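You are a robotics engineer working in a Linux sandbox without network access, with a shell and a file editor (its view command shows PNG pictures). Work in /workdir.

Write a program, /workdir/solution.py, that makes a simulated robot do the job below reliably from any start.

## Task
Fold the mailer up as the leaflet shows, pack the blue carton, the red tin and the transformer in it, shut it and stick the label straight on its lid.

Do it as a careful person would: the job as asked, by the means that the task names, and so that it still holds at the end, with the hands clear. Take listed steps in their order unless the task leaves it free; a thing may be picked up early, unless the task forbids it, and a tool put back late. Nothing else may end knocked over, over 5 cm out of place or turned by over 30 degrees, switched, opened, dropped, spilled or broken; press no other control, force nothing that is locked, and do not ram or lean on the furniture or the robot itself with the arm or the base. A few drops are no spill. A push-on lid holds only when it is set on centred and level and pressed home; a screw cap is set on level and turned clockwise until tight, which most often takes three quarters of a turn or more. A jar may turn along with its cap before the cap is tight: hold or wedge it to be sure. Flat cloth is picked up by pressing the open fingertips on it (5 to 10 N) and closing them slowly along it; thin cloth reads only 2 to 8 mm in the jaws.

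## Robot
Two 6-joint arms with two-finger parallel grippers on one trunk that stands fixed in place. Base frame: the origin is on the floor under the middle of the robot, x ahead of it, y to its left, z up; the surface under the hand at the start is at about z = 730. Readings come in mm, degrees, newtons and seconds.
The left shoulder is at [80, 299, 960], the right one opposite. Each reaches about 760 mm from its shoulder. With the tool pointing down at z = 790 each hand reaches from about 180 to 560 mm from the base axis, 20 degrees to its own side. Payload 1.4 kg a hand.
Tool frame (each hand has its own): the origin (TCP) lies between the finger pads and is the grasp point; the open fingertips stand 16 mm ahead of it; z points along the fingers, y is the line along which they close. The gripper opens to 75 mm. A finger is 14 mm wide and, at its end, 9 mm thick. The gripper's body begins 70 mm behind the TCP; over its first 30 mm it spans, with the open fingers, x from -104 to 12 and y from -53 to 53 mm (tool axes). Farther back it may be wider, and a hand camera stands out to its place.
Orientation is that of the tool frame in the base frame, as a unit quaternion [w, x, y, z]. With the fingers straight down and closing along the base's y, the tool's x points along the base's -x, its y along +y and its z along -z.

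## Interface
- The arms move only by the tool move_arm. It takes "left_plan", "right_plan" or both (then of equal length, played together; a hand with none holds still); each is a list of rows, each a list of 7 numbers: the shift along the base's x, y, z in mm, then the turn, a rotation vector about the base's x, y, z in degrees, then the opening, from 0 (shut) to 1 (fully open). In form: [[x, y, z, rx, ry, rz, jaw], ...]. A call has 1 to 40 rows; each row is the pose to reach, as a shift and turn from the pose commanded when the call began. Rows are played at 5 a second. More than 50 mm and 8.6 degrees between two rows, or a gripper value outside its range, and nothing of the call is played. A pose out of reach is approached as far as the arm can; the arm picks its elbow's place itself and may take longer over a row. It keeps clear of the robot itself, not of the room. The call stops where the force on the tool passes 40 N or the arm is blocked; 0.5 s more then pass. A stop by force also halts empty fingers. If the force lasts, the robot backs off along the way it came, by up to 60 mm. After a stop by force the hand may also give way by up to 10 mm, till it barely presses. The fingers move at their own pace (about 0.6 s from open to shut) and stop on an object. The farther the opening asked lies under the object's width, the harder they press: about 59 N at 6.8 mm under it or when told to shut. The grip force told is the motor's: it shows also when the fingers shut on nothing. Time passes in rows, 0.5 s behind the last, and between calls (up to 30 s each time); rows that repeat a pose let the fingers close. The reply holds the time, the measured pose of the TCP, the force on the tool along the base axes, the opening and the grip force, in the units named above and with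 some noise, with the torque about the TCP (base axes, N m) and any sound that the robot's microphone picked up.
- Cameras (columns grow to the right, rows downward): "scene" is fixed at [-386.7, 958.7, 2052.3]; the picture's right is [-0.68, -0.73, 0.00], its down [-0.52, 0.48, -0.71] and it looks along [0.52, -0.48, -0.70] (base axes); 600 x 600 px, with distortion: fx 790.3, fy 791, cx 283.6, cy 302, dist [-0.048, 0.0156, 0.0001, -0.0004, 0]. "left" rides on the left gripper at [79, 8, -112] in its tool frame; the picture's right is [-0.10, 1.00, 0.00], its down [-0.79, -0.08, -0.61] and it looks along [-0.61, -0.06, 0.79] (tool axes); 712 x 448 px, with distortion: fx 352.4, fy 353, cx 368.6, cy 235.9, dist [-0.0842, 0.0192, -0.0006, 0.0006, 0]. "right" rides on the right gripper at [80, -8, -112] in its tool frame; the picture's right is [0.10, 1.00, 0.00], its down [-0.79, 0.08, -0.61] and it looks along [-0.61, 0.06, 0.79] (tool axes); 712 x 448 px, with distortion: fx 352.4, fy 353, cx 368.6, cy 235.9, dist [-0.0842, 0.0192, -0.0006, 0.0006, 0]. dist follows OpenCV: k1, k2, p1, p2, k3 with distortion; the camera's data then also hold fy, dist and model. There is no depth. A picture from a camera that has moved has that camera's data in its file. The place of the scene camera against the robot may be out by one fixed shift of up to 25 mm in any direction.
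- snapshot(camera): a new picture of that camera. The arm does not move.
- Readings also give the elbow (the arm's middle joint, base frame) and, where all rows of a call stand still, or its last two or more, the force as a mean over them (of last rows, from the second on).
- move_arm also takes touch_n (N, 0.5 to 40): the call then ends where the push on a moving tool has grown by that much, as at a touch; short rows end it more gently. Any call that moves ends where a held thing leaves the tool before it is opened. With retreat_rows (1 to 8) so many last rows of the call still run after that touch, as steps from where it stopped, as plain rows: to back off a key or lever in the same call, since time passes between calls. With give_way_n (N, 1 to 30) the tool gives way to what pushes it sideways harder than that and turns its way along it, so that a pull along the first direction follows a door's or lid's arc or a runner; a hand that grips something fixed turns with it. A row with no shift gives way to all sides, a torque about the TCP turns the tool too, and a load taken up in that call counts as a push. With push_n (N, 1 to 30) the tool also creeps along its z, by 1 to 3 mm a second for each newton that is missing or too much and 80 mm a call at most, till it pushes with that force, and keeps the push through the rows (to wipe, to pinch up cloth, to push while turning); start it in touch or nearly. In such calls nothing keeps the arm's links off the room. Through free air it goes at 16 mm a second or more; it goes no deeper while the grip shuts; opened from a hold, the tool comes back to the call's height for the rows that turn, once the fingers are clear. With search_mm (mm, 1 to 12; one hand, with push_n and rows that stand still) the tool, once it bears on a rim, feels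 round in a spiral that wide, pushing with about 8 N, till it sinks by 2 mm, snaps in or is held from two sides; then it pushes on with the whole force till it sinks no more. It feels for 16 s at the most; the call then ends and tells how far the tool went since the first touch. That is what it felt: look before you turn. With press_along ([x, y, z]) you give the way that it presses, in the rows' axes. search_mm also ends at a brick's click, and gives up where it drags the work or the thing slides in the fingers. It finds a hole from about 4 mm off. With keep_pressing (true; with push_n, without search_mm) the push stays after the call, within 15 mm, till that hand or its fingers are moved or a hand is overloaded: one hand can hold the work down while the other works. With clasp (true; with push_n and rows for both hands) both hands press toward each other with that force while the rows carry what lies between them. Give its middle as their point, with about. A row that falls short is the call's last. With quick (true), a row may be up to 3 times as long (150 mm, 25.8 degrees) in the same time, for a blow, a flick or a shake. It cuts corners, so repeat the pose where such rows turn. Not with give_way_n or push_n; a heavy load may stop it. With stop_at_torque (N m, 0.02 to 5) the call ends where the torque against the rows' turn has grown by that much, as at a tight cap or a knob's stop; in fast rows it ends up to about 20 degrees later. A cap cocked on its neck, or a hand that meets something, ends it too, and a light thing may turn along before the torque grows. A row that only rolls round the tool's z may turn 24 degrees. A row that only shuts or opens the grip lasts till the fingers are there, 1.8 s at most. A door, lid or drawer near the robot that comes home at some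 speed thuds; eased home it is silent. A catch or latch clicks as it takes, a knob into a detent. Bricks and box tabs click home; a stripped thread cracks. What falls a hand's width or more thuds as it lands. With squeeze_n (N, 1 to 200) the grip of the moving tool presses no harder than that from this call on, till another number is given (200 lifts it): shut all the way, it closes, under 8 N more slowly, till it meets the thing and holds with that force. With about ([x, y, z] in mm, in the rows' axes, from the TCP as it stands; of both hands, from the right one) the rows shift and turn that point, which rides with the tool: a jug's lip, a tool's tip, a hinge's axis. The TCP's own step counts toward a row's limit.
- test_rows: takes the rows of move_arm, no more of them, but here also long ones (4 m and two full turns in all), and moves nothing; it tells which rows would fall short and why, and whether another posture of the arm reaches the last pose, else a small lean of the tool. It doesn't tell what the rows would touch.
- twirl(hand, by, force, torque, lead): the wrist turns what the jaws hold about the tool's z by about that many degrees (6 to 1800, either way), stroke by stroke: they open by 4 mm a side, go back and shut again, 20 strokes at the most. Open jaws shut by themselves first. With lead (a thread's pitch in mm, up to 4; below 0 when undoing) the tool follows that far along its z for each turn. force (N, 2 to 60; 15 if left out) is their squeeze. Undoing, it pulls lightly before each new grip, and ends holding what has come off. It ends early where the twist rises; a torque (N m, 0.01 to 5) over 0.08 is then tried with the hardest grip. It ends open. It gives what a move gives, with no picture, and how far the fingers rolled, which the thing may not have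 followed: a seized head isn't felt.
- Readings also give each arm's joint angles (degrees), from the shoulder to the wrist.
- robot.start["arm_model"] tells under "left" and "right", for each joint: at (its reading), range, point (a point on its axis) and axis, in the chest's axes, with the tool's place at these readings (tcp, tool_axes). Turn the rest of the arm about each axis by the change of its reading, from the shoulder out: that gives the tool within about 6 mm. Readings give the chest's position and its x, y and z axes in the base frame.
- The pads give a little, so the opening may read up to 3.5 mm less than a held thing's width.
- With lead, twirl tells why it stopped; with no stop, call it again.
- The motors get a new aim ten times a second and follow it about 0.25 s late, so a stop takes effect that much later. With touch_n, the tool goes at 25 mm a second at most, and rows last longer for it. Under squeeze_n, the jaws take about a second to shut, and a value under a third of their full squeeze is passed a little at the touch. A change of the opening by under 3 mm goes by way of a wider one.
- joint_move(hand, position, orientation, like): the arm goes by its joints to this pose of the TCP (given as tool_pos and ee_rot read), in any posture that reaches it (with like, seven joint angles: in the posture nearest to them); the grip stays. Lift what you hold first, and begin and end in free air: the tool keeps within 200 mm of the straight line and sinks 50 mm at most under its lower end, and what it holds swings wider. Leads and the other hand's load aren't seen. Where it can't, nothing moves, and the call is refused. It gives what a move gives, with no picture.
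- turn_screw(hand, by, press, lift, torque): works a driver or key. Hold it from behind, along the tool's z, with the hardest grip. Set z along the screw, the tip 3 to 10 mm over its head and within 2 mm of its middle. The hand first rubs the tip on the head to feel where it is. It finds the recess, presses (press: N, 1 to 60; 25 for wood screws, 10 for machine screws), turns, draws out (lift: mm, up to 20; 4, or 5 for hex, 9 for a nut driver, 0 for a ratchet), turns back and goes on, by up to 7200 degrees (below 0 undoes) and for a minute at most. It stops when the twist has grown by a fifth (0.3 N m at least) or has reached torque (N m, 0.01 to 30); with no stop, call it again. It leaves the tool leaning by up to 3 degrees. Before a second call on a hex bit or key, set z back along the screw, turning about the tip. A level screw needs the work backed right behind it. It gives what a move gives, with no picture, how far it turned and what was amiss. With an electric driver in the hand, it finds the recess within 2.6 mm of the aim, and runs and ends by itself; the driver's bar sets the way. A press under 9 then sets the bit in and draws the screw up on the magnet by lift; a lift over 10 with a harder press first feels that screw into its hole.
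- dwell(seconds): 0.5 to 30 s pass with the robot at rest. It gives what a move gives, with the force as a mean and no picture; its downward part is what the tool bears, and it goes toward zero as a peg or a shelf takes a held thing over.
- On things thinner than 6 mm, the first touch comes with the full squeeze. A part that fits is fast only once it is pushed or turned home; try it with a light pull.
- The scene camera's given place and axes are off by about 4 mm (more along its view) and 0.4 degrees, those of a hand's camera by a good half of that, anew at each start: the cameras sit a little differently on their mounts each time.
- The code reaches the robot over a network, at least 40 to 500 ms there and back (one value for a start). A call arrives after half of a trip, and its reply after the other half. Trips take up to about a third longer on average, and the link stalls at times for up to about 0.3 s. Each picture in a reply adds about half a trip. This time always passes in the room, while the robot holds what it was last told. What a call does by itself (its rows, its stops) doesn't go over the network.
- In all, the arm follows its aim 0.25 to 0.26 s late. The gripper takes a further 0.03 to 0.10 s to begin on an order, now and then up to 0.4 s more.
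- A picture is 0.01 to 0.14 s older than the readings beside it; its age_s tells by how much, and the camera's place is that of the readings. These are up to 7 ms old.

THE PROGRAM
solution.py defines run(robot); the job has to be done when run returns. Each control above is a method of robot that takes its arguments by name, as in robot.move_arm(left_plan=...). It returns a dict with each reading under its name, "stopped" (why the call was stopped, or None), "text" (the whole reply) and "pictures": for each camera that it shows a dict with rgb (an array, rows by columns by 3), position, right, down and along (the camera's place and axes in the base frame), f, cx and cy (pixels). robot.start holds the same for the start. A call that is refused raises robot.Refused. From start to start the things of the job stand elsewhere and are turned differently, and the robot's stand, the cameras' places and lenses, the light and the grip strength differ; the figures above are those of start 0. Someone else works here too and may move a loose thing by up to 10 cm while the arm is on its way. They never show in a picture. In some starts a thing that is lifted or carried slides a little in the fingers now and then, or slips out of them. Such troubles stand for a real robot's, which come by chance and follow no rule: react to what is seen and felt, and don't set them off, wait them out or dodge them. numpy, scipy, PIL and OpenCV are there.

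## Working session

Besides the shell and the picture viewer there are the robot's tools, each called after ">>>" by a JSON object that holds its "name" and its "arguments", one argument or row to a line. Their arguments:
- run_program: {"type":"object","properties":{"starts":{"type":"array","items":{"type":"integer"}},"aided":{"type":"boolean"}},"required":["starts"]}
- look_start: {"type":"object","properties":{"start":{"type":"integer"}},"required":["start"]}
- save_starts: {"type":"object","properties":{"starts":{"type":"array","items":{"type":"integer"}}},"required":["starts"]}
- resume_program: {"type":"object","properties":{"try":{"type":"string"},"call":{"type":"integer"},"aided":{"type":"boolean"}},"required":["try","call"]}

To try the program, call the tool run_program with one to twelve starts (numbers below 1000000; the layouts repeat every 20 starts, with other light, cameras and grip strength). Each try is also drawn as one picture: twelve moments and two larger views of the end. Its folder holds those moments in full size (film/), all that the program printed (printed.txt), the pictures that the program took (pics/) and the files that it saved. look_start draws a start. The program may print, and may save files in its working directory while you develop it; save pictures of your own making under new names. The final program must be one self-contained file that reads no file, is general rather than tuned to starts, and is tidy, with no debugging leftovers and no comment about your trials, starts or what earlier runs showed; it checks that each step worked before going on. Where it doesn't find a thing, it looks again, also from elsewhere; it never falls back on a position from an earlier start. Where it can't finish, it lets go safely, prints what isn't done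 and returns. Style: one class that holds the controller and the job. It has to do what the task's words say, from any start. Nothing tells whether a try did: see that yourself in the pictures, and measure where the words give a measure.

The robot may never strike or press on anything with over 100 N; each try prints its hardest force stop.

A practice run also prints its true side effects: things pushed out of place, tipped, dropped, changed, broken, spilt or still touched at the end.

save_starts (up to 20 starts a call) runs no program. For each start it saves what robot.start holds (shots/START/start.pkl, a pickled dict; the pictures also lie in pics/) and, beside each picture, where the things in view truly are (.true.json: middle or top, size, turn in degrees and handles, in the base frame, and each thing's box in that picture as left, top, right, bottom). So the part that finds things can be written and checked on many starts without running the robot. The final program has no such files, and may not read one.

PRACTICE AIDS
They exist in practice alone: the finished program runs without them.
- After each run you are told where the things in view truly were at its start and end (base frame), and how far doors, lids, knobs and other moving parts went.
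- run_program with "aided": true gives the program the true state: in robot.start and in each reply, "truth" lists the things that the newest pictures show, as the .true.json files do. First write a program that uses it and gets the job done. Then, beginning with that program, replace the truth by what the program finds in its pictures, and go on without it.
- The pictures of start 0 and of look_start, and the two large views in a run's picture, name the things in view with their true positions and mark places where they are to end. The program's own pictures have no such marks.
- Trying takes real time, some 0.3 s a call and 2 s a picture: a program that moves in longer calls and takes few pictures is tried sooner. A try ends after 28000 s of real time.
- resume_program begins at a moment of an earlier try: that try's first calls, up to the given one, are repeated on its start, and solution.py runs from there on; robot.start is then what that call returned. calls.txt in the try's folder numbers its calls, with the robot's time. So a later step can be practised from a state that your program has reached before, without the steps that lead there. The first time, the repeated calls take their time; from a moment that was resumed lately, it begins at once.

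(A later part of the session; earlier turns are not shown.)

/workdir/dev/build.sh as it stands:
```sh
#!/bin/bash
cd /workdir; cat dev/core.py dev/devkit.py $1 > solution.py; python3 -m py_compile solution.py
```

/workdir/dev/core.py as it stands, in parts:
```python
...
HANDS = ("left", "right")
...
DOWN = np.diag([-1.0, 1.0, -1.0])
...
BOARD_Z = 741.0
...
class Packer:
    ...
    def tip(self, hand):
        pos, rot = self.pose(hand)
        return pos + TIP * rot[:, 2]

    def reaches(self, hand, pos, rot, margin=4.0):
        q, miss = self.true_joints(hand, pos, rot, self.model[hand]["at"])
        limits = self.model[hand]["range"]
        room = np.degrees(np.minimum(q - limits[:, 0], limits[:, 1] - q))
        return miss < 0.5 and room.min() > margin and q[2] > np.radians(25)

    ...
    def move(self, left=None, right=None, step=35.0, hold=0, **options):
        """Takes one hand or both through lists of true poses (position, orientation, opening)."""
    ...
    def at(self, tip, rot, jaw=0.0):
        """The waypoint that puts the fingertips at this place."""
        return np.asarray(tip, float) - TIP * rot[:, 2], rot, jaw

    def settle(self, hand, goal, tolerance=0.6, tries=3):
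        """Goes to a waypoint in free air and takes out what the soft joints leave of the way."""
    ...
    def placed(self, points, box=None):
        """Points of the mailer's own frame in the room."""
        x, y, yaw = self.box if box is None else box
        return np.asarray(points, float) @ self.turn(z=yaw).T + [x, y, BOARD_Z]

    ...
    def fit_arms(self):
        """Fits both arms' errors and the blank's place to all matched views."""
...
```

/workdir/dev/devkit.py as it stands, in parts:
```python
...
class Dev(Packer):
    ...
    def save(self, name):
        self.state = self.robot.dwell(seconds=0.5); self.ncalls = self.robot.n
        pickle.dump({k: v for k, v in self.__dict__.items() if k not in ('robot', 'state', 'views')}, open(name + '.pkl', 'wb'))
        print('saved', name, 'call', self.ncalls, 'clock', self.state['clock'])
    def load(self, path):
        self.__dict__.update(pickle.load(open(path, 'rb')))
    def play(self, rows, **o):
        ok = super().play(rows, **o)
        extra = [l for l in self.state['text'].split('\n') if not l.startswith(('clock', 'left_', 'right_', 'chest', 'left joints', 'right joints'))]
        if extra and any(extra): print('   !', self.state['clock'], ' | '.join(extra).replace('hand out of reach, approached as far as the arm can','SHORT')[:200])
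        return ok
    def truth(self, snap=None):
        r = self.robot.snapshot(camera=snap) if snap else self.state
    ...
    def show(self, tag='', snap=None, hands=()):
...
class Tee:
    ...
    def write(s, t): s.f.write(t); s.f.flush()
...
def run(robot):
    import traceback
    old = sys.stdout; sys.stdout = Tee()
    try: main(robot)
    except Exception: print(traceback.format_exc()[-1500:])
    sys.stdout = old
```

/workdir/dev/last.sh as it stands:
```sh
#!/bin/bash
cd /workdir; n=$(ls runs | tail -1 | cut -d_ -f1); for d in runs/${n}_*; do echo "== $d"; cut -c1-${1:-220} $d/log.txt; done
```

```bash
cd /workdir; sed -i 's/^FINGERTIPS = .*/FINGERTIPS = np.array([[5.3, -39.5, 15.2], [5.3, 39.5, 15.2]])/' dev/core.py; cat > dev/e3.py <<'E'
def main(robot):
    d = Dev(robot,'/workdir/runs/007_start9/cal.pkl')
    d.error={h:np.r_[e,0,0,0] for h,e in d.error.items()}
    d.views=pickle.load(open('/workdir/runs/007_start9/views.pkl','rb')); d.fit_arms(); d.views=[]; print(d.error)
    T=d.turn; P=d.placed
    RL=T(x=-25)@DOWN; RR=T(x=35)@DOWN
    d.move(left=[d.at(P([20,60,60]),RL)],right=[d.at(P([82,-160,60]),RR)])
    d.settle('left',d.at(P([20,60,8]),RL)); d.move(left=[d.at(P([20,60,-2]),RL)],step=3,hold=1)
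    d.settle('right',d.at(P([82,-156,6]),RR)); d.move(right=[d.at(P([82,-156,0]),RR)],step=3,hold=1)
    d.show('down','scene',HANDS)
    d.save('a')
    for y,z in ((-150,0),(-146,0),(-143,0),(-143,3),(-142,8),(-138,14)):
        d.move(right=[d.at(P([82,y,z]),RR)],step=3,hold=1); d.show('%d %d'%(y,z),hands=['right'])
    def arc(a,r=42): return d.at(P([82,-90-r*np.cos(np.radians(a)),3+r*np.sin(np.radians(a))]),RR)
    a0=20
    for a1 in (45,70,90,120,150):
        d.move(right=[arc(a) for a in np.arange(a0,a1+1,5)],hold=1); d.show('at %d'%a1,hands=['right'])
        a0=max(15,a1-70)
        d.move(right=[arc(a) for a in np.arange(a1,a0-1,-5)],hold=1); d.show('back',hands=['right'])
        d.state=d.robot.dwell(seconds=5); d.show('wait','scene' if a1 in (90,150) else None)
    d.state=d.robot.dwell(seconds=30); d.show('wait')
E
dev/build.sh dev/e3.py
```

```text
(no output)
```

>>> {"name": "resume_program", "arguments": {
  "try": "007_start9",
  "call": 40,
  "aided": true
}}

```text
start 9: the program ran to its end; ended at 183 s after 37 calls; force stops 14, the hardest at 52 N; side effects: none; picture: runs/010_start9/film.png
truly, at the start (base frame, mm): mailer middle [324.0, 65.0, 742.0], turned -90.0 degrees; blue carton middle [545.0, 303.0, 752.0], turned 91.0 degrees; mailer inside top [328.0, 65.0, 744.0], turned -90.0 degrees; red tin middle [370.0, 329.0, 751.0], turned -144.0 degrees; transformer middle [545.0, 369.0, 752.0], turned 177.0 degrees; label middle [492.0, -210.0, 816.0], turned -90.0 degrees; mailer right front ear middle [237.0, -51.0, 742.0], turned to -0.0 degrees (shut 90.0, open 0.0); mailer right outer wall middle [324.0, -58.0, 742.0], turned to 0.0 degrees (shut 90.0, open 0.0); mailer right wall top middle [324.0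, -90.0, 742.0], turned to -0.0 degrees (shut 90.0, open 0.0); mailer right inner wall middle [324.0, -122.0, 742.0], turned to -0.0 degrees (shut 90.0, open 0.0); mailer left inner wall middle [324.0, 252.0, 742.0], turned to -0.0 degrees (shut 90.0, open 0.0); mailer front wall middle [236.0, 65.0, 742.0], turned to 0.0 degrees (shut 90.0, open 0.0); mailer left wall top middle [324.0, 220.0, 742.0], turned to -0.0 degrees (shut 90.0, open 0.0); mailer right back ear middle [411.0, -51.0, 742.0], turned to 0.0 degrees (shut 90.0, open 0.0); mailer left outer wall middle [324.0, 187.0, 742.0], turned to 0.0 degrees (shut 90.0, open 0.0); packing board middle [394.0, 65.0, 735.0], turned -90.0 degrees
truly, at the end (base frame, mm): mailer middle [324.0, 65.0, 742.0], turned -90.0 degrees; blue carton middle [545.0, 303.0, 752.0], turned 91.0 degrees; mailer inside top [328.0, 65.0, 744.0], turned -90.0 degrees; red tin middle [370.0, 329.0, 751.0], turned -144.0 degrees; transformer middle [545.0, 369.0, 752.0], turned 177.0 degrees; label middle [493.0, -210.0, 816.0], turned -90.0 degrees; mailer right back ear middle [411.0, -51.0, 742.0], turned to 0.0 degrees (shut 90.0, open 0.0); mailer left outer wall middle [324.0, 187.0, 742.0], turned to -0.0 degrees (shut 90.0, open 0.0); packing board middle [394.0, 65.0, 735.0], turned -90.0 degrees; mailer left back ear middle [411.0, 181.0, 742.0], turned to 0.0 degrees (shut 90.0, open 0.0); mailer left wall top middle [324.0, 220.0, 742.0], turned to -0.0 degrees (shut 90.0, open 0.0); mailer right outer wall middle [324.0, -58.0, 742.0], turned to -0.0 degrees (shut 90.0, open 0.0); mailer back wall middle [412.0, 65.0, 742.0], turned to -0.0 degrees (shut 90.0, open 0.0); mailer right wall top middle [324.0, -90.0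, 742.0], turned to 0.0 degrees (shut 90.0, open 0.0); mailer right lid wing middle [500.0, -39.0, 742.0], turned to 0.0 degrees (shut 90.0, open 0.0); mailer left front ear middle [237.0, 181.0, 742.0], turned to -0.0 degrees (shut 90.0, open 0.0)
truly, parts that move: mailer right front ear turns from 90 (shut) to 0 (open) degrees: -0 at the start, -0 to -0 on the way, -0 at the end; mailer right outer wall turns from 90 (shut) to 0 (open) degrees: 0 at the start, 0 to 0 on the way, -0 at the end; mailer right wall top turns from 90 (shut) to 0 (open) degrees: -0 at the start, -0 to -0 on the way, 0 at the end; mailer right inner wall turns from 90 (shut) to 0 (open) degrees: -0 at the start, -0 to -0 on the way, 0 at the end; mailer left inner wall turns from 90 (shut) to 0 (open) degrees: -0 at the start, -0 to -0 on the way, -0 at the end; mailer front wall turns from 90 (shut) to 0 (open) degrees: 0 at the start, 0 to 0 on the way, 0 at the end; mailer left wall top turns from 90 (shut) to 0 (open) degrees: -0 at the start, -0 to -0 on the way, -0 at the end; mailer right back ear turns from 90 (shut) to 0 (open) degrees: 0 at the start, 0 to 0 on the way, 0 at the end
```

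```bash
cd /workdir; dev/last.sh 300
```

```text
== runs/010_start9
{'left': array([-0.3,  0.1,  0.7, -3.1, -1.8, -3.9, -2.1, -2.4,  2. ,  0.4, -0.3,  0.2,  1. , -1.9, -0.2,  0.1, -0.2, -0.1, -1.2, -0.2, -2.4]), 'right': array([-0.4, -0.1,  0.6, -0.6,  0.4,  2.9,  2.1,  2.4, -2.7, -0.4, -0.2, -0.2,  0.6, -1.6, -1.4, -0.1, -0.3, -0.2, -1.2,  0.3, -5.5])}
   ! 65.8 stops so far: 1, the hardest at 45 N | stopped in row 3 (right hand): the force on the tool passed its limit at 45 N (the readings are from after the stop); the commanded pose is now the measured one
   ! 66.8 stops so far: 2, the hardest at 46 N | stopped in row 2 (right hand): the force on the tool passed its limit at 46 N (the readings are from after the stop); the commanded pose is now the measured one
   ! 68.1 stops so far: 3, the hardest at 52 N | stopped in row 2 (right hand): the force on the tool passed its limit at 52 N (the readings are from after the stop); the commanded pose is now the measured one
   ! 69.1 stops so far: 4, the hardest at 52 N | stopped in row 2 (right hand): the force on the tool passed its limit at 52 N (the readings are from after the stop); the commanded pose is now the measured one
   ! 71.9 stops so far: 5, the hardest at 52 N | stopped in row 9 (right hand): the force on the tool passed its limit at 44 N (the readings are from after the stop); the commanded pose is now the measured one
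down t=71.9 M[324, 65, 742] y0 t0  l tip[20.3 59.4  6.7] lag[-0.4  0.7 -8.7] F[ 0.7  0.5 -0.7] w0.0 r tip[  82.  -155.6   39.1] lag[0. 0. 0.] F[ 1.5 -0.1  9.8] w0.2
saved a call 53 clock 73.2
   ! 76.0 stops so far: 6, the hardest at 52 N | stopped in row 9 (right hand): the force on the tool passed its limit at 44 N (the readings are from after the stop); the commanded pose is now the measured one
-150 0 t=76.0 M[324, 65, 742] y0 t0  r tip[  82.5 -155.2   38.7] lag[0. 0. 0.] F[ 1.2 -0.3  9.8] w0.2
   ! 78.7 stops so far: 7, the hardest at 52 N | stopped in row 9 (right hand): the force on the tool passed its limit at 42 N (the readings are from after the stop); the commanded pose is now the measured one
-146 0 t=78.7 M[324, 65, 742] y0 t0  r tip[  83.5 -155.1   37.4] lag[0. 0. 0.] F[-1.3 -0.6 10.1] w0.2
   ! 81.5 stops so far: 8, the hardest at 52 N | stopped in row 9 (right hand): the force on the tool passed its limit at 42 N (the readings are from after the stop); the commanded pose is now the measured one
-143 0 t=81.5 M[324, 65, 742] y0 t0  r tip[  84.2 -155.2   35.1] lag[0. 0. 0.] F[-0.1 -0.6 11.7] w0.2
   ! 84.1 stops so far: 9, the hardest at 52 N | stopped in row 9 (right hand): the force on the tool passed its limit at 46 N (the readings are from after the stop); the commanded pose is now the measured one
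-143 3 t=84.1 M[324, 65, 742] y0 t0  r tip[  85.4 -155.1   32.8] lag[0. 0. 0.] F[-0.4 -1.4 11.4] w0.2
   ! 86.8 stops so far: 10, the hardest at 52 N | stopped in row 8 (right hand): the force on the tool passed its limit at 46 N (the readings are from after the stop); the commanded pose is now the measured one
-142 8 t=86.8 M[324, 65, 742] y0 t0  r tip[  85.3 -155.1   32.2] lag[0. 0. 0.] F[ 0.8 -0.4  9.8] w0.2
   ! 89.5 stops so far: 11, the hardest at 52 N | stopped in row 9 (right hand): the force on the tool passed its limit at 43 N (the readings are from after the stop); the commanded pose is now the measured one
-138 14 t=89.5 M[324, 65, 742] y0 t0  r tip[  86.4 -154.9   31.1] lag[0. 0. 0.] F[-1.4 -1.  10.1] w0.2
   ! 90.5 stops so far: 12, the hardest at 52 N | stopped in row 3 (right hand): the force on the tool passed its limit at 46 N (the readings are from after the stop); the commanded pose is now the measured one
at 45 t=90.5 M[324, 65, 742] y0 t0  r tip[  88.6 -154.8   29.3] lag[0. 0. 0.] F[ 0.7 -0.6  7.6] w0.2
   ! 93.0 stops so far: 13, the hardest at 52 N | stopped in row 7 (right hand): the force on the tool passed its limit at 45 N (the readings are from after the stop); the commanded pose is now the measured one
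back t=93.0 M[324, 65, 742] y0 t0  r tip[  88.9 -138.3   32.2] lag[0. 0. 0.] F[-1.5 -0.6 10.5] w0.2
wait t=98.6 M[324, 65, 742] y0 t0 
   ! 100.0 stops so far: 14, the hardest at 52 N | stopped in row 3 (right hand): the force on the tool passed its limit at 48 N (the readings are from after the stop); the commanded pose is now the measured one
at 70 t=100.0 M[324, 65, 742] y0 t0  r tip[  89.2 -138.2   32.9] lag[0. 0. 0.] F[-2.9 -1.9  9.2] w0.2
   ! 103.4 stops so far: 14, the hardest at 52 N
back t=103.4 M[324, 65, 742] y0 t0  r tip[  79.4 -127.9   18.5] lag[ 2.6 -2.6 -4.6] F[-7.4 -0.6 12. ] w0.2
wait t=109.0 M[324, 65, 742] y0 t0 
   ! 113.1 stops so far: 14, the hardest at 52 N
at 90 t=113.1 M[324, 65, 742] y0 t0  r tip[ 78.5 -89.8  44.3] lag[ 3.5 -0.3  0.7] F[-2.4 -1.2  0.4] w0.2
   ! 116.9 stops so far: 14, the hardest at 52 N
back t=116.9 M[324, 65, 742] y0 t0  r tip[  79.2 -127.9   19.2] lag[ 2.8 -1.6 -1.8] F[-2.7  1.5  6.8] w0.2
wait t=122.5 M[324, 65, 742] y0 t0 
   ! 127.8 stops so far: 14, the hardest at 52 N
at 120 t=127.8 M[324, 65, 742] y0 t0  r tip[ 77.9 -68.7  39.4] lag[ 4.1 -0.3 -0.1] F[-2.  -0.8  2.1] w0.2
   ! 131.6 stops so far: 14, the hardest at 52 N
back t=131.6 M[324, 65, 742] y0 t0  r tip[  78.7 -116.6   34.3] lag[ 3.3 -0.4  0.9] F[0.9 1.2 0.8] w0.2
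wait t=137.2 M[324, 65, 742] y0 t0 
   ! 142.3 stops so far: 14, the hardest at 52 N
at 150 t=142.3 M[324, 65, 742] y0 t0  r tip[ 78.  -53.6  24.2] lag[ 3.9 -0.  -0.2] F[-3.2 -1.6  1.9] w0.2
   ! 146.1 stops so far: 14, the hardest at 52 N
back t=146.1 M[324, 65, 742] y0 t0  r tip[ 79.9 -96.7  41.9] lag[ 2.  -0.6  2.4] F[ 1.9  1.2 -0.8] w0.2
wait t=151.8 M[324, 65, 742] y0 t0 
wait t=182.6 M[324, 65, 742] y0 t0 
```

```bash
cd /workdir; python3 - <<'E'
s=open('dev/devkit.py').read()
s=s.replace("        return ok\n","        if not ok and getattr(self,'strict',True) and 'touch_n' not in o: self.show('ABORT', hands=HANDS); raise RuntimeError('stop')\n        return ok\n")
s=s.replace("print(traceback.format_exc()[-1500:])","print('\\n'.join(l for l in traceback.format_exc().split('\\n') if '~~' not in l and '^^' not in l)[-700:])")
open('dev/devkit.py','w').write(s)
s=open('dev/e3.py').read()
s=s.replace("RL=T(x=-25)@DOWN; RR=T(x=35)@DOWN","RL=T(x=25)@DOWN; RR=T(x=-35)@DOWN; P=lambda p:d.placed([p[0],-p[1],p[2]])").replace("left","LLL").replace("right","left").replace("LLL","right")
open('dev/e3.py','w').write(s)
E
dev/build.sh dev/e3.py
```

```text
(no output)
```

>>> {"name": "resume_program", "arguments": {
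  "try": "007_start9",
  "call": 40,
  "aided": true
}}

```text
start 9: the program ran to its end; ended at 170 s after 33 calls; force stops 0; side effects: spares box is still touched; picture: runs/011_start9/film.png
truly, at the start (base frame, mm): mailer middle [324.0, 65.0, 742.0], turned -90.0 degrees; blue carton middle [545.0, 303.0, 752.0], turned 91.0 degrees; mailer inside top [328.0, 65.0, 744.0], turned -90.0 degrees; red tin middle [370.0, 329.0, 751.0], turned -144.0 degrees; transformer middle [545.0, 369.0, 752.0], turned 177.0 degrees; label middle [492.0, -210.0, 816.0], turned -90.0 degrees; mailer right front ear middle [237.0, -51.0, 742.0], turned to -0.0 degrees (shut 90.0, open 0.0); mailer right outer wall middle [324.0, -58.0, 742.0], turned to 0.0 degrees (shut 90.0, open 0.0); mailer right wall top middle [324.0, -90.0, 742.0], turned to -0.0 degrees (shut 90.0, open 0.0); mailer right inner wall middle [324.0, -122.0, 742.0], turned to -0.0 degrees (shut 90.0, open 0.0); mailer left inner wall middle [324.0, 252.0, 742.0], turned to -0.0 degrees (shut 90.0, open 0.0); mailer front wall middle [236.0, 65.0, 742.0], turned to 0.0 degrees (shut 90.0, open 0.0); mailer left wall top middle [324.0, 220.0, 742.0], turned to -0.0 degrees (shut 90.0, open 0.0); mailer right back ear middle [411.0, -51.0, 742.0], turned to 0.0 degrees (shut 90.0, open 0.0); mailer left outer wall middle [324.0, 187.0, 742.0], turned to 0.0 degrees (shut 90.0, open 0.0); packing board middle [394.0, 65.0, 735.0], turned -90.0 degrees
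truly, at the end (base frame, mm): mailer middle [324.0, 67.0, 742.0], turned -90.0 degrees; blue carton middle [545.0, 303.0, 752.0], turned 91.0 degrees; mailer inside top [328.0, 67.0, 744.0], turned -90.0 degrees; red tin middle [370.0, 329.0, 751.0], turned -144.0 degrees; transformer middle [545.0, 369.0, 752.0], turned 177.0 degrees; label middle [492.0, -210.0, 816.0], turned -90.0 degrees; mailer left back ear middle [411.0, 183.0, 742.0], turned to 0.0 degrees (shut 90.0, open 0.0); mailer right outer wall middle [323.0, -55.0, 742.0], turned to 0.0 degrees (shut 90.0, open 0.0); packing board middle [394.0, 65.0, 735.0], turned -90.0 degrees; mailer right back ear middle [410.0, -49.0, 742.0], turned to 0.0 degrees (shut 90.0, open 0.0); mailer right wall top middle [323.0, -88.0, 743.0], turned to -0.0 degrees (shut 90.0, open 0.0); mailer back wall middle [412.0, 67.0, 742.0], turned to 0.0 degrees (shut 90.0, open 0.0); mailer left outer wall middle [324.0, 190.0, 742.0], turned to 0.0 degrees (shut 90.0, open 0.0); mailer left lid wing middle [500.0, 170.0, 742.0], turned to -0.0 degrees (shut 90.0, open 0.0); mailer left wall top middle [324.0, 222.0, 742.0], turned to -0.0 degrees (shut 90.0, open 0.0); mailer right front ear middle [237.0, -49.0, 742.0], turned to 0.0 degrees (shut 90.0, open 0.0)
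truly, parts that move: mailer right front ear turns from 90 (shut) to 0 (open) degrees: -0 at the start, -0 to -0 on the way, 0 at the end; mailer right outer wall turns from 90 (shut) to 0 (open) degrees: 0 at the start, 0 to 0 on the way, 0 at the end; mailer right wall top turns from 90 (shut) to 0 (open) degrees: -0 at the start, -0 to -0 on the way, -0 at the end; mailer right inner wall turns from 90 (shut) to 0 (open) degrees: -0 at the start, -0 to -0 on the way, -0 at the end; mailer left inner wall turns from 90 (shut) to 0 (open) degrees: -0 at the start, -0 to -0 on the way, -0 at the end; mailer front wall turns from 90 (shut) to 0 (open) degrees: 0 at the start, 0 to 0 on the way, 0 at the end; mailer left wall top turns from 90 (shut) to 0 (open) degrees: -0 at the start, -0 to -0 on the way, -0 at the end; mailer right back ear turns from 90 (shut) to 0 (open) degrees: 0 at the start, 0 to 0 on the way, 0 at the end
```

```bash
cd /workdir; dev/last.sh 300 | tail -n +3
```

```text
down t=65.9 M[324, 65, 742] y0 t0  l tip[ 81.5 156.3   4.3] lag[ 0.4 -0.3 -4.3] F[-1.   2.   5.3] w0.0 r tip[ 19.2 -59.9   4.2] lag[ 0.8 -0.1 -6.2] F[-0.3 -5.1 12.2] w0.2
saved a call 49 clock 67.2
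-150 0 t=68.4 M[324, 65, 742] y0 t0  l tip[ 81.3 154.7   4.2] lag[ 0.6 -4.7 -4.2] F[ 3.   9.8 11.3] w0.0
-146 0 t=69.6 M[324, 65, 742] y0 t0  l tip[ 81.1 154.3   3.6] lag[ 0.8 -8.3 -3.6] F[ 2.5 12.4 14.3] w0.0
-143 0 t=70.9 M[324, 65, 742] y0 t0  l tip[ 80.9 153.9   3.4] lag[  1.  -10.9  -3.4] F[ 3.  14.3 16.5] w0.0
-143 3 t=71.9 M[324, 65, 742] y0 t0  l tip[ 81.3 154.1   3.9] lag[  0.7 -11.1  -0.9] F[ 3.2 11.5 11.4] w0.0
-142 8 t=73.1 M[324, 65, 742] y0 t0  l tip[ 80.9 144.5   6.7] lag[ 1.1 -2.5  1.3] F[-1.  -0.3 -0.3] w0.0
-138 14 t=74.5 M[324, 65, 742] y0 t0  l tip[ 80.9 140.   10.9] lag[ 1.  -2.   3.1] F[ 2.3  1.  -1.8] w0.0
at 45 t=76.6 M[324, 65, 742] y0 t0  l tip[ 81.9 122.   29.5] lag[ 0.  -2.3  3.2] F[ 2.9 -0.5 -0.6] w0.0
back t=78.8 M[324, 65, 742] y0 t0  l tip[ 81.8 131.8  14.3] lag[ 0.1 -1.2 -0.4] F[-0.5 -1.2  1.3] w0.0
wait t=84.4 M[324, 65, 742] y0 t0 
at 70 t=87.7 M[324, 66, 742] y0 t0  l tip[ 80.8 105.8  40.9] lag[ 1.2 -1.5  1.6] F[ 1.8  1.3 -1. ] w0.0
back t=90.9 M[324, 66, 742] y0 t0  l tip[ 81.5 130.   15. ] lag[ 0.5  0.6 -1.2] F[0.5 0.6 1.1] w0.0
wait t=96.7 M[324, 66, 742] y0 t0 
at 90 t=100.7 M[324, 66, 742] y0 t0  l tip[80.8 90.4 43.8] lag[ 1.2 -0.4  1.2] F[ 3.2  0.6 -1.8] w0.0
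back t=104.5 M[324, 66, 742] y0 t0  l tip[ 82.  129.3  19. ] lag[ 0.   0.1 -1.7] F[ 0.  -0.4  2.1] w0.0
wait t=110.2 M[324, 66, 742] y0 t0 
at 120 t=115.4 M[324, 66, 742] y0 t0  l tip[81.4 70.  41.1] lag[ 0.6 -1.  -1.7] F[-2.2  0.   0.5] w0.0
back t=119.2 M[324, 66, 742] y0 t0  l tip[ 82.4 116.6  36.4] lag[-0.4  0.4 -1.2] F[-1.1 -0.5  0.8] w0.0
wait t=124.8 M[324, 66, 742] y0 t0 
at 150 t=130.1 M[324, 66, 742] y0 t0  l tip[80.6 53.4 25.1] lag[ 1.4  0.2 -1.1] F[ 1.7 -0.6 -1.1] w0.0
back t=133.9 M[324, 67, 742] y0 t0  l tip[82.3 97.7 43.6] lag[-0.3 -0.5  0.8] F[ 0.5 -0.1  0.2] w0.0
wait t=139.5 M[324, 67, 742] y0 t0 
wait t=170.3 M[324, 67, 742] y0 t0 
```

```bash
cd /workdir; cat > dev/e4.py <<'E'
def main(robot):
    d = Dev(robot,'/workdir/runs/007_start9/cal.pkl')
    d.error={h:np.r_[e,0,0,0] for h,e in d.error.items()}
    d.views=pickle.load(open('/workdir/runs/007_start9/views.pkl','rb')); d.fit_arms(); d.views=[]
    d.save('cal')
    T=d.turn; P=d.placed
    def touch(R,jaw,name,y=0):
        off=R@np.array([0,y,0.])
        if not d.reaches('left',*d.at(P([70,100,0])-off,R)[:2]): print('no',name);return
        d.move(left=[d.at(P([70,100,30])-off,R,jaw)])
        d.move(left=[d.at(P([70,100,13])-off,R,jaw)],hold=1)
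        res=[]
        for z in np.arange(12,-8,-1.5):
            d.move(left=[d.at(P([70,100,z])-off,R,jaw)])
            t=(d.tip('left')+off)[2]-BOARD_Z; res.append((t,d.state['left_wrist_force'][2]))
            if t-z>2.5: break
        print(name,' '.join('%.1f/%.0f'%r for r in res[-4:]))
        d.move(left=[d.at(P([70,100,30])-off,R,jaw)])
    for a in (0,-10,-20,-35,-50,-60,10,20): touch(T(x=a)@DOWN,0.,'closed x%d'%a)
    for a in (-10,-20,-35,-45,10,20): touch(T(y=a)@DOWN,0.,'closed y%d'%a)
    for a in (-5,-20,-35,-50): touch(T(x=a)@DOWN,.5,'half x%d'%a,y=18.75)
E
dev/build.sh dev/e4.py
```

```text
(no output)
```

>>> {"name": "resume_program", "arguments": {
  "try": "007_start9",
  "call": 40
}}

```text
start 9: the program ran to its end; ended at 207 s after 166 calls; force stops 0; side effects: none; picture: runs/012_start9/film.png
truly, at the start (base frame, mm): mailer middle [324.0, 65.0, 742.0], turned -90.0 degrees; blue carton middle [545.0, 303.0, 752.0], turned 91.0 degrees; mailer inside top [328.0, 65.0, 744.0], turned -90.0 degrees; red tin middle [370.0, 329.0, 751.0], turned -144.0 degrees; transformer middle [545.0, 369.0, 752.0], turned 177.0 degrees; label middle [492.0, -210.0, 816.0], turned -90.0 degrees; mailer right front ear middle [237.0, -51.0, 742.0], turned to -0.0 degrees (shut 90.0, open 0.0); mailer right outer wall middle [324.0, -58.0, 742.0], turned to 0.0 degrees (shut 90.0, open 0.0); mailer right wall top middle [324.0, -90.0, 742.0], turned to -0.0 degrees (shut 90.0, open 0.0); mailer right inner wall middle [324.0, -122.0, 742.0], turned to -0.0 degrees (shut 90.0, open 0.0); mailer left inner wall middle [324.0, 252.0, 742.0], turned to -0.0 degrees (shut 90.0, open 0.0); mailer front wall middle [236.0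, 65.0, 742.0], turned to 0.0 degrees (shut 90.0, open 0.0); mailer left wall top middle [324.0, 220.0, 742.0], turned to -0.0 degrees (shut 90.0, open 0.0); mailer right back ear middle [411.0, -51.0, 742.0], turned to 0.0 degrees (shut 90.0, open 0.0); mailer left outer wall middle [324.0, 187.0, 742.0], turned to 0.0 degrees (shut 90.0, open 0.0); packing board middle [394.0, 65.0, 735.0], turned -90.0 degrees
truly, at the end (base frame, mm): mailer middle [324.0, 65.0, 742.0], turned -90.0 degrees; blue carton middle [545.0, 303.0, 752.0], turned 91.0 degrees; mailer inside top [328.0, 65.0, 744.0], turned -90.0 degrees; red tin middle [370.0, 329.0, 751.0], turned -144.0 degrees; transformer middle [545.0, 369.0, 752.0], turned 177.0 degrees; label middle [492.0, -210.0, 816.0], turned -90.0 degrees; mailer left back ear middle [411.0, 181.0, 742.0], turned to -0.0 degrees (shut 90.0, open 0.0); mailer left outer wall middle [324.0, 187.0, 743.0], turned to 0.0 degrees (shut 90.0, open 0.0); mailer left wall top middle [325.0, 220.0, 743.0], turned to -0.0 degrees (shut 90.0, open 0.0); mailer back wall middle [412.0, 65.0, 742.0], turned to 0.0 degrees (shut 90.0, open 0.0); packing board middle [394.0, 65.0, 735.0], turned -90.0 degrees; mailer left lid wing middle [500.0, 168.0, 743.0], turned to 0.0 degrees (shut 90.0, open 0.0); mailer left inner wall middle [325.0, 252.0, 743.0], turned to -0.0 degrees (shut 90.0, open 0.0); mailer lid middle [499.0, 64.0, 743.0], turned to 0.0 degrees (shut 90.0, open 0.0); mailer left front ear middle [238.0, 181.0, 742.0], turned to 0.0 degrees (shut 90.0, open 0.0); mailer front wall middle [236.0, 65.0, 742.0], turned to -0.0 degrees (shut 90.0, open 0.0)
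truly, parts that move: mailer right front ear turns from 90 (shut) to 0 (open) degrees: -0 at the start, -0 to -0 on the way, -0 at the end; mailer right outer wall turns from 90 (shut) to 0 (open) degrees: 0 at the start, 0 to 0 on the way, 0 at the end; mailer right wall top turns from 90 (shut) to 0 (open) degrees: -0 at the start, -0 to -0 on the way, -0 at the end; mailer right inner wall turns from 90 (shut) to 0 (open) degrees: -0 at the start, -0 to -0 on the way, -0 at the end; mailer left inner wall turns from 90 (shut) to 0 (open) degrees: -0 at the start, -0 to -0 on the way, -0 at the end; mailer front wall turns from 90 (shut) to 0 (open) degrees: 0 at the start, 0 to 0 on the way, -0 at the end; mailer left wall top turns from 90 (shut) to 0 (open) degrees: -0 at the start, -0 to -0 on the way, -0 at the end; mailer right back ear turns from 90 (shut) to 0 (open) degrees: 0 at the start, 0 to 0 on the way, 0 at the end
```

```bash
cd /workdir; dev/last.sh 300
```

```text
== runs/012_start9
saved cal call 41 clock 56.8
closed x0 6.6/1 4.5/2 3.2/2 2.8/5
closed x-10 5.3/1 4.4/2 3.9/4 3.2/8
closed x-20 7.6/1 6.3/0 5.3/4 5.0/5
closed x-35 10.3/1 8.8/2 7.4/3 7.1/4
closed x-50 11.0/1 9.5/0 8.7/4 8.7/2
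closed x-60 10.8/1 9.6/2 9.5/3 9.1/4
closed x10 8.5/1 6.7/2 4.7/1 4.1/4
closed x20 9.3/1 7.5/-0 6.1/1 5.8/3
closed y-10 10.3/1 8.8/0 8.1/1 7.0/2
closed y-20 7.4/1 5.9/1 5.2/4 4.8/9
closed y-35 7.6/3 7.3/7 6.7/14 6.4/19
closed y-45 9.8/1 8.8/2 8.0/13 7.6/19
closed y10 8.3/2 6.7/2 5.0/1 4.5/2
closed y20 11.4/0 10.0/1 8.4/1 7.9/2
half x-5 15.2/1
half x-20 14.7/0
half x-35 10.9/1 9.1/1 8.1/2 7.8/4
half x-50 12.4/2 10.8/1 9.6/3 9.4/4
```

```bash
cd /workdir
cat > dev/e3.py <<'E'
def main(robot):
    d = Dev(robot,'/workdir/runs/012_start9/cal.pkl')
    T=d.turn; P=d.placed
    RR=T(x=30)@DOWN; RL=T(x=-3)@DOWN
    d.move(right=[d.at(P([20,-60,60]),RR)],left=[d.at(P([82,160,60]),RL)])
    d.settle('right',d.at(P([20,-60,12]),RR)); d.move(right=[d.at(P([20,-60,0]),RR)],step=3,hold=1)
    d.settle('left',d.at(P([82,158,5]),RL)); d.move(left=[d.at(P([82,158,-1.5]),RL)],step=3,hold=1)
    d.show('down','scene',HANDS)
    d.save('a')
    for y,z in ((155,0),(152,0),(149,0),(149,2),(149,4),(148,8),(146,14),(143,20)):
        d.move(left=[d.at(P([82,y,z]),RL)],step=3,hold=1); d.show('%d %d'%(y,z),hands=['left'])
    def arc(a,r=53): return d.at(P([82,90+7+r*np.cos(np.radians(a)),r*np.sin(np.radians(a))*min(1,max(.8,(1.4-a/150)))]),RL)
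    a0=25
    for a1 in (45,70,90,120,150):
        d.move(left=[arc(a) for a in np.arange(a0,a1+1,5)],hold=1); d.show('at %d'%a1,hands=['left'])
        if a1==45: a0=50; continue
        a0=max(45,a1-70)
        d.move(left=[arc(a) for a in np.arange(a1,a0-1,-5)],hold=1); d.show('back',hands=['left'])
        d.state=d.robot.dwell(seconds=5); d.show('wait','scene' if a1 in (90,150) else None)
    d.state=d.robot.dwell(seconds=30); d.show('wait')
E
dev/build.sh dev/e3.py
```

```text
(no output)
```

>>> {"name": "resume_program", "arguments": {
  "try": "012_start9",
  "call": 41,
  "aided": true
}}

```text
start 9: the program ran to its end; ended at 164 s after 37 calls; force stops 0; side effects: spares box is still touched; picture: runs/013_start9/film.png
truly, at the start (base frame, mm): mailer middle [324.0, 65.0, 742.0], turned -90.0 degrees; blue carton middle [545.0, 303.0, 752.0], turned 91.0 degrees; mailer inside top [328.0, 65.0, 744.0], turned -90.0 degrees; red tin middle [370.0, 329.0, 751.0], turned -144.0 degrees; transformer middle [545.0, 369.0, 752.0], turned 177.0 degrees; label middle [492.0, -210.0, 816.0], turned -90.0 degrees; mailer right front ear middle [237.0, -51.0, 742.0], turned to -0.0 degrees (shut 90.0, open 0.0); mailer right outer wall middle [324.0, -58.0, 742.0], turned to 0.0 degrees (shut 90.0, open 0.0); mailer right wall top middle [324.0, -90.0, 742.0], turned to -0.0 degrees (shut 90.0, open 0.0); mailer right inner wall middle [324.0, -122.0, 742.0], turned to -0.0 degrees (shut 90.0, open 0.0); mailer left inner wall middle [324.0, 252.0, 742.0], turned to -0.0 degrees (shut 90.0, open 0.0); mailer front wall middle [236.0, 65.0, 742.0], turned to 0.0 degrees (shut 90.0, open 0.0); mailer left wall top middle [324.0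, 220.0, 742.0], turned to -0.0 degrees (shut 90.0, open 0.0); mailer right back ear middle [411.0, -51.0, 742.0], turned to 0.0 degrees (shut 90.0, open 0.0); mailer left outer wall middle [324.0, 187.0, 742.0], turned to 0.0 degrees (shut 90.0, open 0.0); packing board middle [394.0, 65.0, 735.0], turned -90.0 degrees
truly, at the end (base frame, mm): mailer middle [324.0, 66.0, 742.0], turned -90.0 degrees; blue carton middle [545.0, 303.0, 752.0], turned 91.0 degrees; mailer inside top [328.0, 66.0, 744.0], turned -90.0 degrees; red tin middle [370.0, 329.0, 751.0], turned -144.0 degrees; transformer middle [545.0, 369.0, 752.0], turned 177.0 degrees; label middle [492.0, -210.0, 816.0], turned -90.0 degrees; mailer left back ear middle [411.0, 182.0, 743.0], turned to 1.6 degrees (shut 90.0, open 0.0); mailer right outer wall middle [324.0, -56.0, 742.0], turned to 0.0 degrees (shut 90.0, open 0.0); packing board middle [394.0, 65.0, 735.0], turned -90.0 degrees; mailer right back ear middle [410.0, -50.0, 742.0], turned to 0.0 degrees (shut 90.0, open 0.0); mailer right wall top middle [324.0, -88.0, 742.0], turned to -0.0 degrees (shut 90.0, open 0.0); mailer back wall middle [412.0, 66.0, 742.0], turned to 0.0 degrees (shut 90.0, open 0.0); mailer left outer wall middle [324.0, 189.0, 742.0], turned to 0.0 degrees (shut 90.0, open 0.0); mailer left wall top middle [324.0, 221.0, 742.0], turned to -0.0 degrees (shut 90.0, open 0.0); mailer left lid wing middle [500.0, 170.0, 742.0], turned to -0.0 degrees (shut 90.0, open 0.0); mailer right front ear middle [237.0, -49.0, 742.0], turned to 0.0 degrees (shut 90.0, open 0.0)
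truly, parts that move: mailer right front ear turns from 90 (shut) to 0 (open) degrees: -0 at the start, -0 to -0 on the way, 0 at the end; mailer right outer wall turns from 90 (shut) to 0 (open) degrees: 0 at the start, 0 to 0 on the way, 0 at the end; mailer right wall top turns from 90 (shut) to 0 (open) degrees: -0 at the start, -0 to -0 on the way, -0 at the end; mailer right inner wall turns from 90 (shut) to 0 (open) degrees: -0 at the start, -0 to -0 on the way, -0 at the end; mailer left inner wall turns from 90 (shut) to 0 (open) degrees: -0 at the start, -0 to -0 on the way, -0 at the end; mailer front wall turns from 90 (shut) to 0 (open) degrees: 0 at the start, 0 to 0 on the way, 0 at the end; mailer left wall top turns from 90 (shut) to 0 (open) degrees: -0 at the start, -0 to -0 on the way, -0 at the end; mailer right back ear turns from 90 (shut) to 0 (open) degrees: 0 at the start, 0 to 0 on the way, 0 at the end
```

```bash
cd /workdir; dev/last.sh 300
```

```text
== runs/013_start9
down t=71.2 M[324, 65, 742] y0 t0  l tip[ 82.1 158.6   0.5] lag[-0.1 -0.6 -2. ] F[0.6 0.4 4.9] w0.0 r tip[ 19.8 -59.3   5.2] lag[ 0.2 -0.7 -5.2] F[-0.6 -5.7  9.1] w0.2
saved a call 54 clock 72.5
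155 0 t=73.7 M[324, 65, 742] y0 t0  l tip[ 81.9 156.9   0.8] lag[ 0.1 -1.9 -0.8] F[-2.6  0.   0.8] w0.0
152 0 t=75.0 M[324, 65, 742] y0 t0  l tip[ 81.6 153.9   0.8] lag[ 0.4 -1.9 -0.8] F[-2.6  0.8  1.5] w0.0
149 0 t=76.0 M[324, 65, 742] y0 t0  l tip[ 81.9 151.8   0.7] lag[ 0.1 -2.8 -0.7] F[-0.8  0.8  2.3] w0.0
149 2 t=77.0 M[324, 65, 742] y0 t0  l tip[ 82.1 151.9   1.2] lag[-0.1 -2.9  0.8] F[-0.8  1.5 -0.5] w0.0
149 4 t=78.1 M[324, 65, 742] y0 t0  l tip[ 82.1 151.7   1.6] lag[-0.1 -2.7  2.4] F[ 0.1  0.7 -0.6] w0.0
148 8 t=79.3 M[324, 65, 742] y0 t0 eBL=4 l tip[ 82.1 151.7   5.8] lag[-0.1 -3.7  2.2] F[-0.6  1.2 -1.7] w0.0
146 14 t=80.9 M[324, 65, 742] y0 t0 eBL=11 l tip[ 82.3 150.5  12.2] lag[-0.3 -4.5  1.8] F[ 1.3  1.8 -2.7] w0.0
143 20 t=82.3 M[324, 65, 742] y0 t0 eBL=17 l tip[ 82.1 149.1  17.6] lag[-0.2 -6.1  2.4] F[ 0.5  2.6 -2.1] w0.0
at 45 t=84.1 M[324, 65, 742] y0 t0 eBL=1 l tip[ 81.9 136.1  35.1] lag[ 0.1 -1.6  2.4] F[-0.2 -0.5 -1.3] w0.0
at 70 t=86.0 M[324, 65, 742] y0 t0 eBL=1 l tip[ 82.3 115.7  45.7] lag[-0.4 -0.5  0.8] F[ 0.9 -0.2  0. ] w0.0
back t=88.0 M[324, 65, 742] y0 t0 eBL=1 l tip[ 81.9 134.1  38.3] lag[ 0.1  0.3 -0.8] F[-0.4 -0.1  0.4] w0.0
wait t=93.6 M[324, 65, 742] y0 t0 eBL=1
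at 90 t=96.4 M[324, 65, 742] y0 t0 eBL=1 l tip[82.4 96.9 43.2] lag[-0.4  0.1 -0.8] F[-3.2  1.   0.7] w0.0
back t=99.3 M[324, 66, 742] y0 t0 eBL=1 l tip[ 80.8 133.9  38.7] lag[ 1.2  0.6 -1.2] F[ 0.5 -0.2 -0.4] w0.0
wait t=104.9 M[324, 66, 742] y0 t0 eBL=1
at 120 t=109.1 M[324, 66, 742] y0 t0 eBL=1 l tip[81.5 71.5 37.6] lag[ 0.5 -1.  -0.8] F[-2.3  1.1  0.6] w0.0
back t=113.0 M[324, 66, 742] y0 t0 eBL=1 l tip[ 81.4 130.6  41.4] lag[ 0.6  0.4 -0.8] F[-0.3  0.4  0.7] w0.0
wait t=118.6 M[324, 66, 742] y0 t0 eBL=1
at 150 t=123.6 M[324, 66, 742] y0 t0 eBL=1 l tip[81.6 51.7 22.2] lag[ 0.3 -0.6 -1. ] F[-3.3  1.4  0.7] w0.0
back t=127.5 M[324, 66, 742] y0 t0 eBL=1 l tip[ 81.4 105.4  44.4] lag[0.6 0.8 0.8] F[ 2.   0.1 -2.1] w0.0
wait t=133.1 M[324, 66, 742] y0 t0 eBL=1
wait t=163.9 M[324, 66, 742] y0 t0 eBL=1
```

```bash
cd /workdir; cat > dev/e3.py <<'E'
def main(robot):
    d = Dev(robot,'/workdir/runs/013_start9/a.pkl')
    T=d.turn; P=d.placed
    RL=T(x=-3)@DOWN
    d.move(left=[d.at(P([82,144,0]),RL)],step=3,hold=1); d.show('push',hands=['left'])
    c=lambda a:np.cos(np.radians(a)); s=lambda a:np.sin(np.radians(a))
    for a1 in (20,40,60):
        d.move(left=[d.at(P([82,90+56*c(a)+6-8*c(a)**2,56*s(a)-6*s(a)*c(a)*0]),RL) for a in np.arange(a1-16,a1+1,4)],hold=1); d.show('at %d'%a1,hands=['left'])
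    def arc(a,r=40):
        R=T(x=np.clip(a-90,-10,30))@DOWN
        return d.at(P([82,90+r*c(a)+9*s(a),1+r*s(a)-7*c(a)]),R)
    d.move(left=[d.at(P([82,118,47]),RL),arc(65)]);d.show('slide',hands=['left'])
    a0=65
    for a1 in (70,90,110,130,150,170):
        d.move(left=[arc(a) for a in np.arange(a0,a1+1,5)],hold=1); d.show('at %d'%a1,hands=['left'])
        a0=max(20,a1-70)
        d.move(left=[arc(a) for a in np.arange(a1,a0-1,-5)],hold=1); d.show('back',hands=['left'])
        d.state=d.robot.dwell(seconds=5); d.show('wait','scene' if a1 in (90,150) else None)
    d.state=d.robot.dwell(seconds=30); d.show('wait')
E
dev/build.sh dev/e3.py
```

```text
(no output)
```

>>> {"name": "resume_program", "arguments": {
  "try": "013_start9",
  "call": 54,
  "aided": true
}}

```text
start 9: the program ran to its end; ended at 151 s after 23 calls; force stops 0; side effects: spares box is still touched; picture: runs/014_start9/film.png
truly, at the start (base frame, mm): mailer middle [324.0, 65.0, 742.0], turned -90.0 degrees; blue carton middle [545.0, 303.0, 752.0], turned 91.0 degrees; mailer inside top [328.0, 65.0, 744.0], turned -90.0 degrees; red tin middle [370.0, 329.0, 751.0], turned -144.0 degrees; transformer middle [545.0, 369.0, 752.0], turned 177.0 degrees; label middle [492.0, -210.0, 816.0], turned -90.0 degrees; mailer right front ear middle [237.0, -51.0, 742.0], turned to -0.0 degrees (shut 90.0, open 0.0); mailer right outer wall middle [324.0, -58.0, 742.0], turned to 0.0 degrees (shut 90.0, open 0.0); mailer right wall top middle [324.0, -90.0, 742.0], turned to -0.0 degrees (shut 90.0, open 0.0); mailer right inner wall middle [324.0, -122.0, 742.0], turned to -0.0 degrees (shut 90.0, open 0.0); mailer left inner wall middle [324.0, 252.0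, 742.0], turned to -0.0 degrees (shut 90.0, open 0.0); mailer front wall middle [236.0, 65.0, 742.0], turned to 0.0 degrees (shut 90.0, open 0.0); mailer left wall top middle [324.0, 220.0, 742.0], turned to -0.0 degrees (shut 90.0, open 0.0); mailer right back ear middle [411.0, -51.0, 742.0], turned to 0.0 degrees (shut 90.0, open 0.0); mailer left outer wall middle [324.0, 187.0, 742.0], turned to 0.0 degrees (shut 90.0, open 0.0); packing board middle [394.0, 65.0, 735.0], turned -90.0 degrees
truly, at the end (base frame, mm): mailer middle [324.0, 66.0, 742.0], turned -90.0 degrees; blue carton middle [545.0, 303.0, 752.0], turned 91.0 degrees; mailer inside top [328.0, 66.0, 744.0], turned -90.0 degrees; red tin middle [370.0, 329.0, 751.0], turned -144.0 degrees; transformer middle [545.0, 369.0, 752.0], turned 177.0 degrees; label middle [492.0, -210.0, 816.0], turned -90.0 degrees; mailer right outer wall middle [324.0, -56.0, 742.0], turned to 0.0 degrees (shut 90.0, open 0.0); mailer back wall middle [412.0, 66.0, 742.0], turned to 0.0 degrees (shut 90.0, open 0.0); mailer left back ear middle [411.0, 182.0, 749.0], turned to 13.6 degrees (shut 90.0, open 0.0); packing board middle [394.0, 65.0, 735.0], turned -90.0 degrees; mailer right back ear middle [410.0, -50.0, 742.0], turned to 0.0 degrees (shut 90.0, open 0.0); mailer right wall top middle [324.0, -88.0, 742.0], turned to -0.0 degrees (shut 90.0, open 0.0); mailer left lid wing middle [500.0, 169.0, 742.0], turned to -0.0 degrees (shut 90.0, open 0.0); mailer lid middle [498.0, 66.0, 742.0], turned to -0.0 degrees (shut 90.0, open 0.0); mailer left outer wall middle [324.0, 189.0, 742.0], turned to 0.0 degrees (shut 90.0, open 0.0); mailer right front ear middle [237.0, -50.0, 742.0], turned to 0.0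 degrees (shut 90.0, open 0.0)
truly, parts that move: mailer right front ear turns from 90 (shut) to 0 (open) degrees: -0 at the start, -0 to -0 on the way, 0 at the end; mailer right outer wall turns from 90 (shut) to 0 (open) degrees: 0 at the start, 0 to 0 on the way, 0 at the end; mailer right wall top turns from 90 (shut) to 0 (open) degrees: -0 at the start, -0 to -0 on the way, -0 at the end; mailer right inner wall turns from 90 (shut) to 0 (open) degrees: -0 at the start, -0 to -0 on the way, -0 at the end; mailer left inner wall turns from 90 (shut) to 0 (open) degrees: -0 at the start, -0 to -0 on the way, -0 at the end; mailer front wall turns from 90 (shut) to 0 (open) degrees: 0 at the start, 0 to 0 on the way, 0 at the end; mailer left wall top turns from 90 (shut) to 0 (open) degrees: -0 at the start, -0 to -0 on the way, -0 at the end; mailer right back ear turns from 90 (shut) to 0 (open) degrees: 0 at the start, 0 to 0 on the way, 0 at the end
```

```bash
cd /workdir; dev/last.sh 300
```

```text
== runs/014_start9
push t=74.2 M[324, 65, 742] y0 t0  l tip[ 81.7 150.9   1. ] lag[ 0.3 -6.9 -1. ] F[-1.6  3.2  0.5] w0.0
at 20 t=76.0 M[324, 65, 742] y0 t0 eBL=16 l tip[ 81.8 148.9  16.8] lag[ 0.1 -7.3  2.4] F[ 0.8  2.9 -2.1] w0.0
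at 40 t=77.8 M[324, 65, 742] y0 t0 eBL=36 l tip[ 82.1 140.5  34.1] lag[-0.1 -6.3  1.9] F[ 0.   1.9 -1.2] w0.0
at 60 t=79.7 M[324, 65, 742] y0 t0 eBL=18 l tip[ 81.6 124.1  47.4] lag[ 0.4 -2.1  1.1] F[ 1.4  0.5 -0.8] w0.0
slide t=80.7 M[324, 65, 742] y0 t0 eBL=18 l tip[ 81.5 117.1  35.5] lag[ 0.4 -2.  -1.2] F[-0.4 -0.6  1.2] w0.0
at 70 t=81.9 M[324, 65, 742] y0 t0 eBL=18 l tip[ 80.8 114.9  35.8] lag[ 1.1 -2.8  0.4] F[-0.4  0.9  0.6] w0.0
back t=85.0 M[324, 65, 742] y0 t0 eBL=5 l tip[ 81.6 130.6   9.1] lag[ 0.3  0.  -1. ] F[-1.2  0.   2.3] w0.0
wait t=90.6 M[324, 65, 742] y0 t0 eBL=5
at 90 t=94.5 M[324, 65, 742] y0 t0 eBL=13 l tip[82.9 98.8 42.5] lag[-0.9  0.2 -1.5] F[-2.9  1.1  1.2] w0.0
back t=98.3 M[324, 66, 742] y0 t0 eBL=7 l tip[ 81.9 131.1  10.5] lag[ 0.1 -0.5 -2.4] F[-0.1 -0.1  1.4] w0.0
wait t=103.9 M[324, 66, 742] y0 t0 eBL=6
at 110 t=108.8 M[324, 66, 742] y0 t0 eBL=13 l tip[83.  84.9 42.3] lag[-1.  -0.2 -1.3] F[-2.1  2.3  1.2] w0.0
back t=112.6 M[324, 66, 742] y0 t0 eBL=13 l tip[ 82.4 126.7  22.4] lag[-0.4 -0.3 -1. ] F[-0.7 -0.4  0.5] w0.0
wait t=118.3 M[324, 66, 742] y0 t0 eBL=13
at 130 t=123.0 M[324, 66, 742] y0 t0 eBL=13 l tip[81.6 70.4 36.6] lag[ 0.4  0.8 -0.4] F[-2.9  3.   1. ] w0.0
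back t=126.8 M[324, 66, 742] y0 t0 eBL=13 l tip[ 81.2 117.3  33.2] lag[ 0.8  0.5 -1. ] F[ 0.  -0.7  0.7] w0.0
wait t=132.5 M[324, 66, 742] y0 t0 eBL=13
at 150 t=137.1 M[324, 66, 742] y0 t0 eBL=13 l tip[83.3 62.2 29.7] lag[-1.3 -2.4 -2.6] F[-2.9  2.   0.2] w0.0
back t=140.9 M[324, 66, 742] y0 t0 eBL=13 l tip[ 80.8 107.3  39.9] lag[ 1.2 -1.5 -0.7] F[ 3.  -0.9 -0.8] w0.0
wait t=146.6 M[324, 66, 742] y0 t0 eBL=13
   ! 150.6 left SHORT: row 16 (row 16: the arm would meet the other arm; short by 5.0 mm and 0.0 degrees)
ABORT t=150.6 M[324, 66, 742] y0 t0 eBL=13 l tip[82.9 61.7 30.3] lag[0. 0. 0.] F[-0.5  0.5 -0.1] w0.0 r tip[ 20.  -57.4   5.5] lag[-0.  -2.6 -5.5] F[ 0.4 -3.1  7.5] w0.0
Traceback (most recent call last):
  File "solution.py", line 467, in run
    try: main(robot)
  File "solution.py", line 484, in main
    d.move(left=[arc(a) for a in np.arange(a0,a1+1,5)],hold=1); d.show('at %d'%a1,hands=['left'])
  File "solution.py", line 163, in move
    if not self.play(rows[:40], **options):
  File "solution.py", line 443, in play
    if not ok and getattr(self,'strict',True) and 'touch_n' not in o: self.show('ABORT', hands=HANDS); raise RuntimeError('stop')
RuntimeError: stop
```

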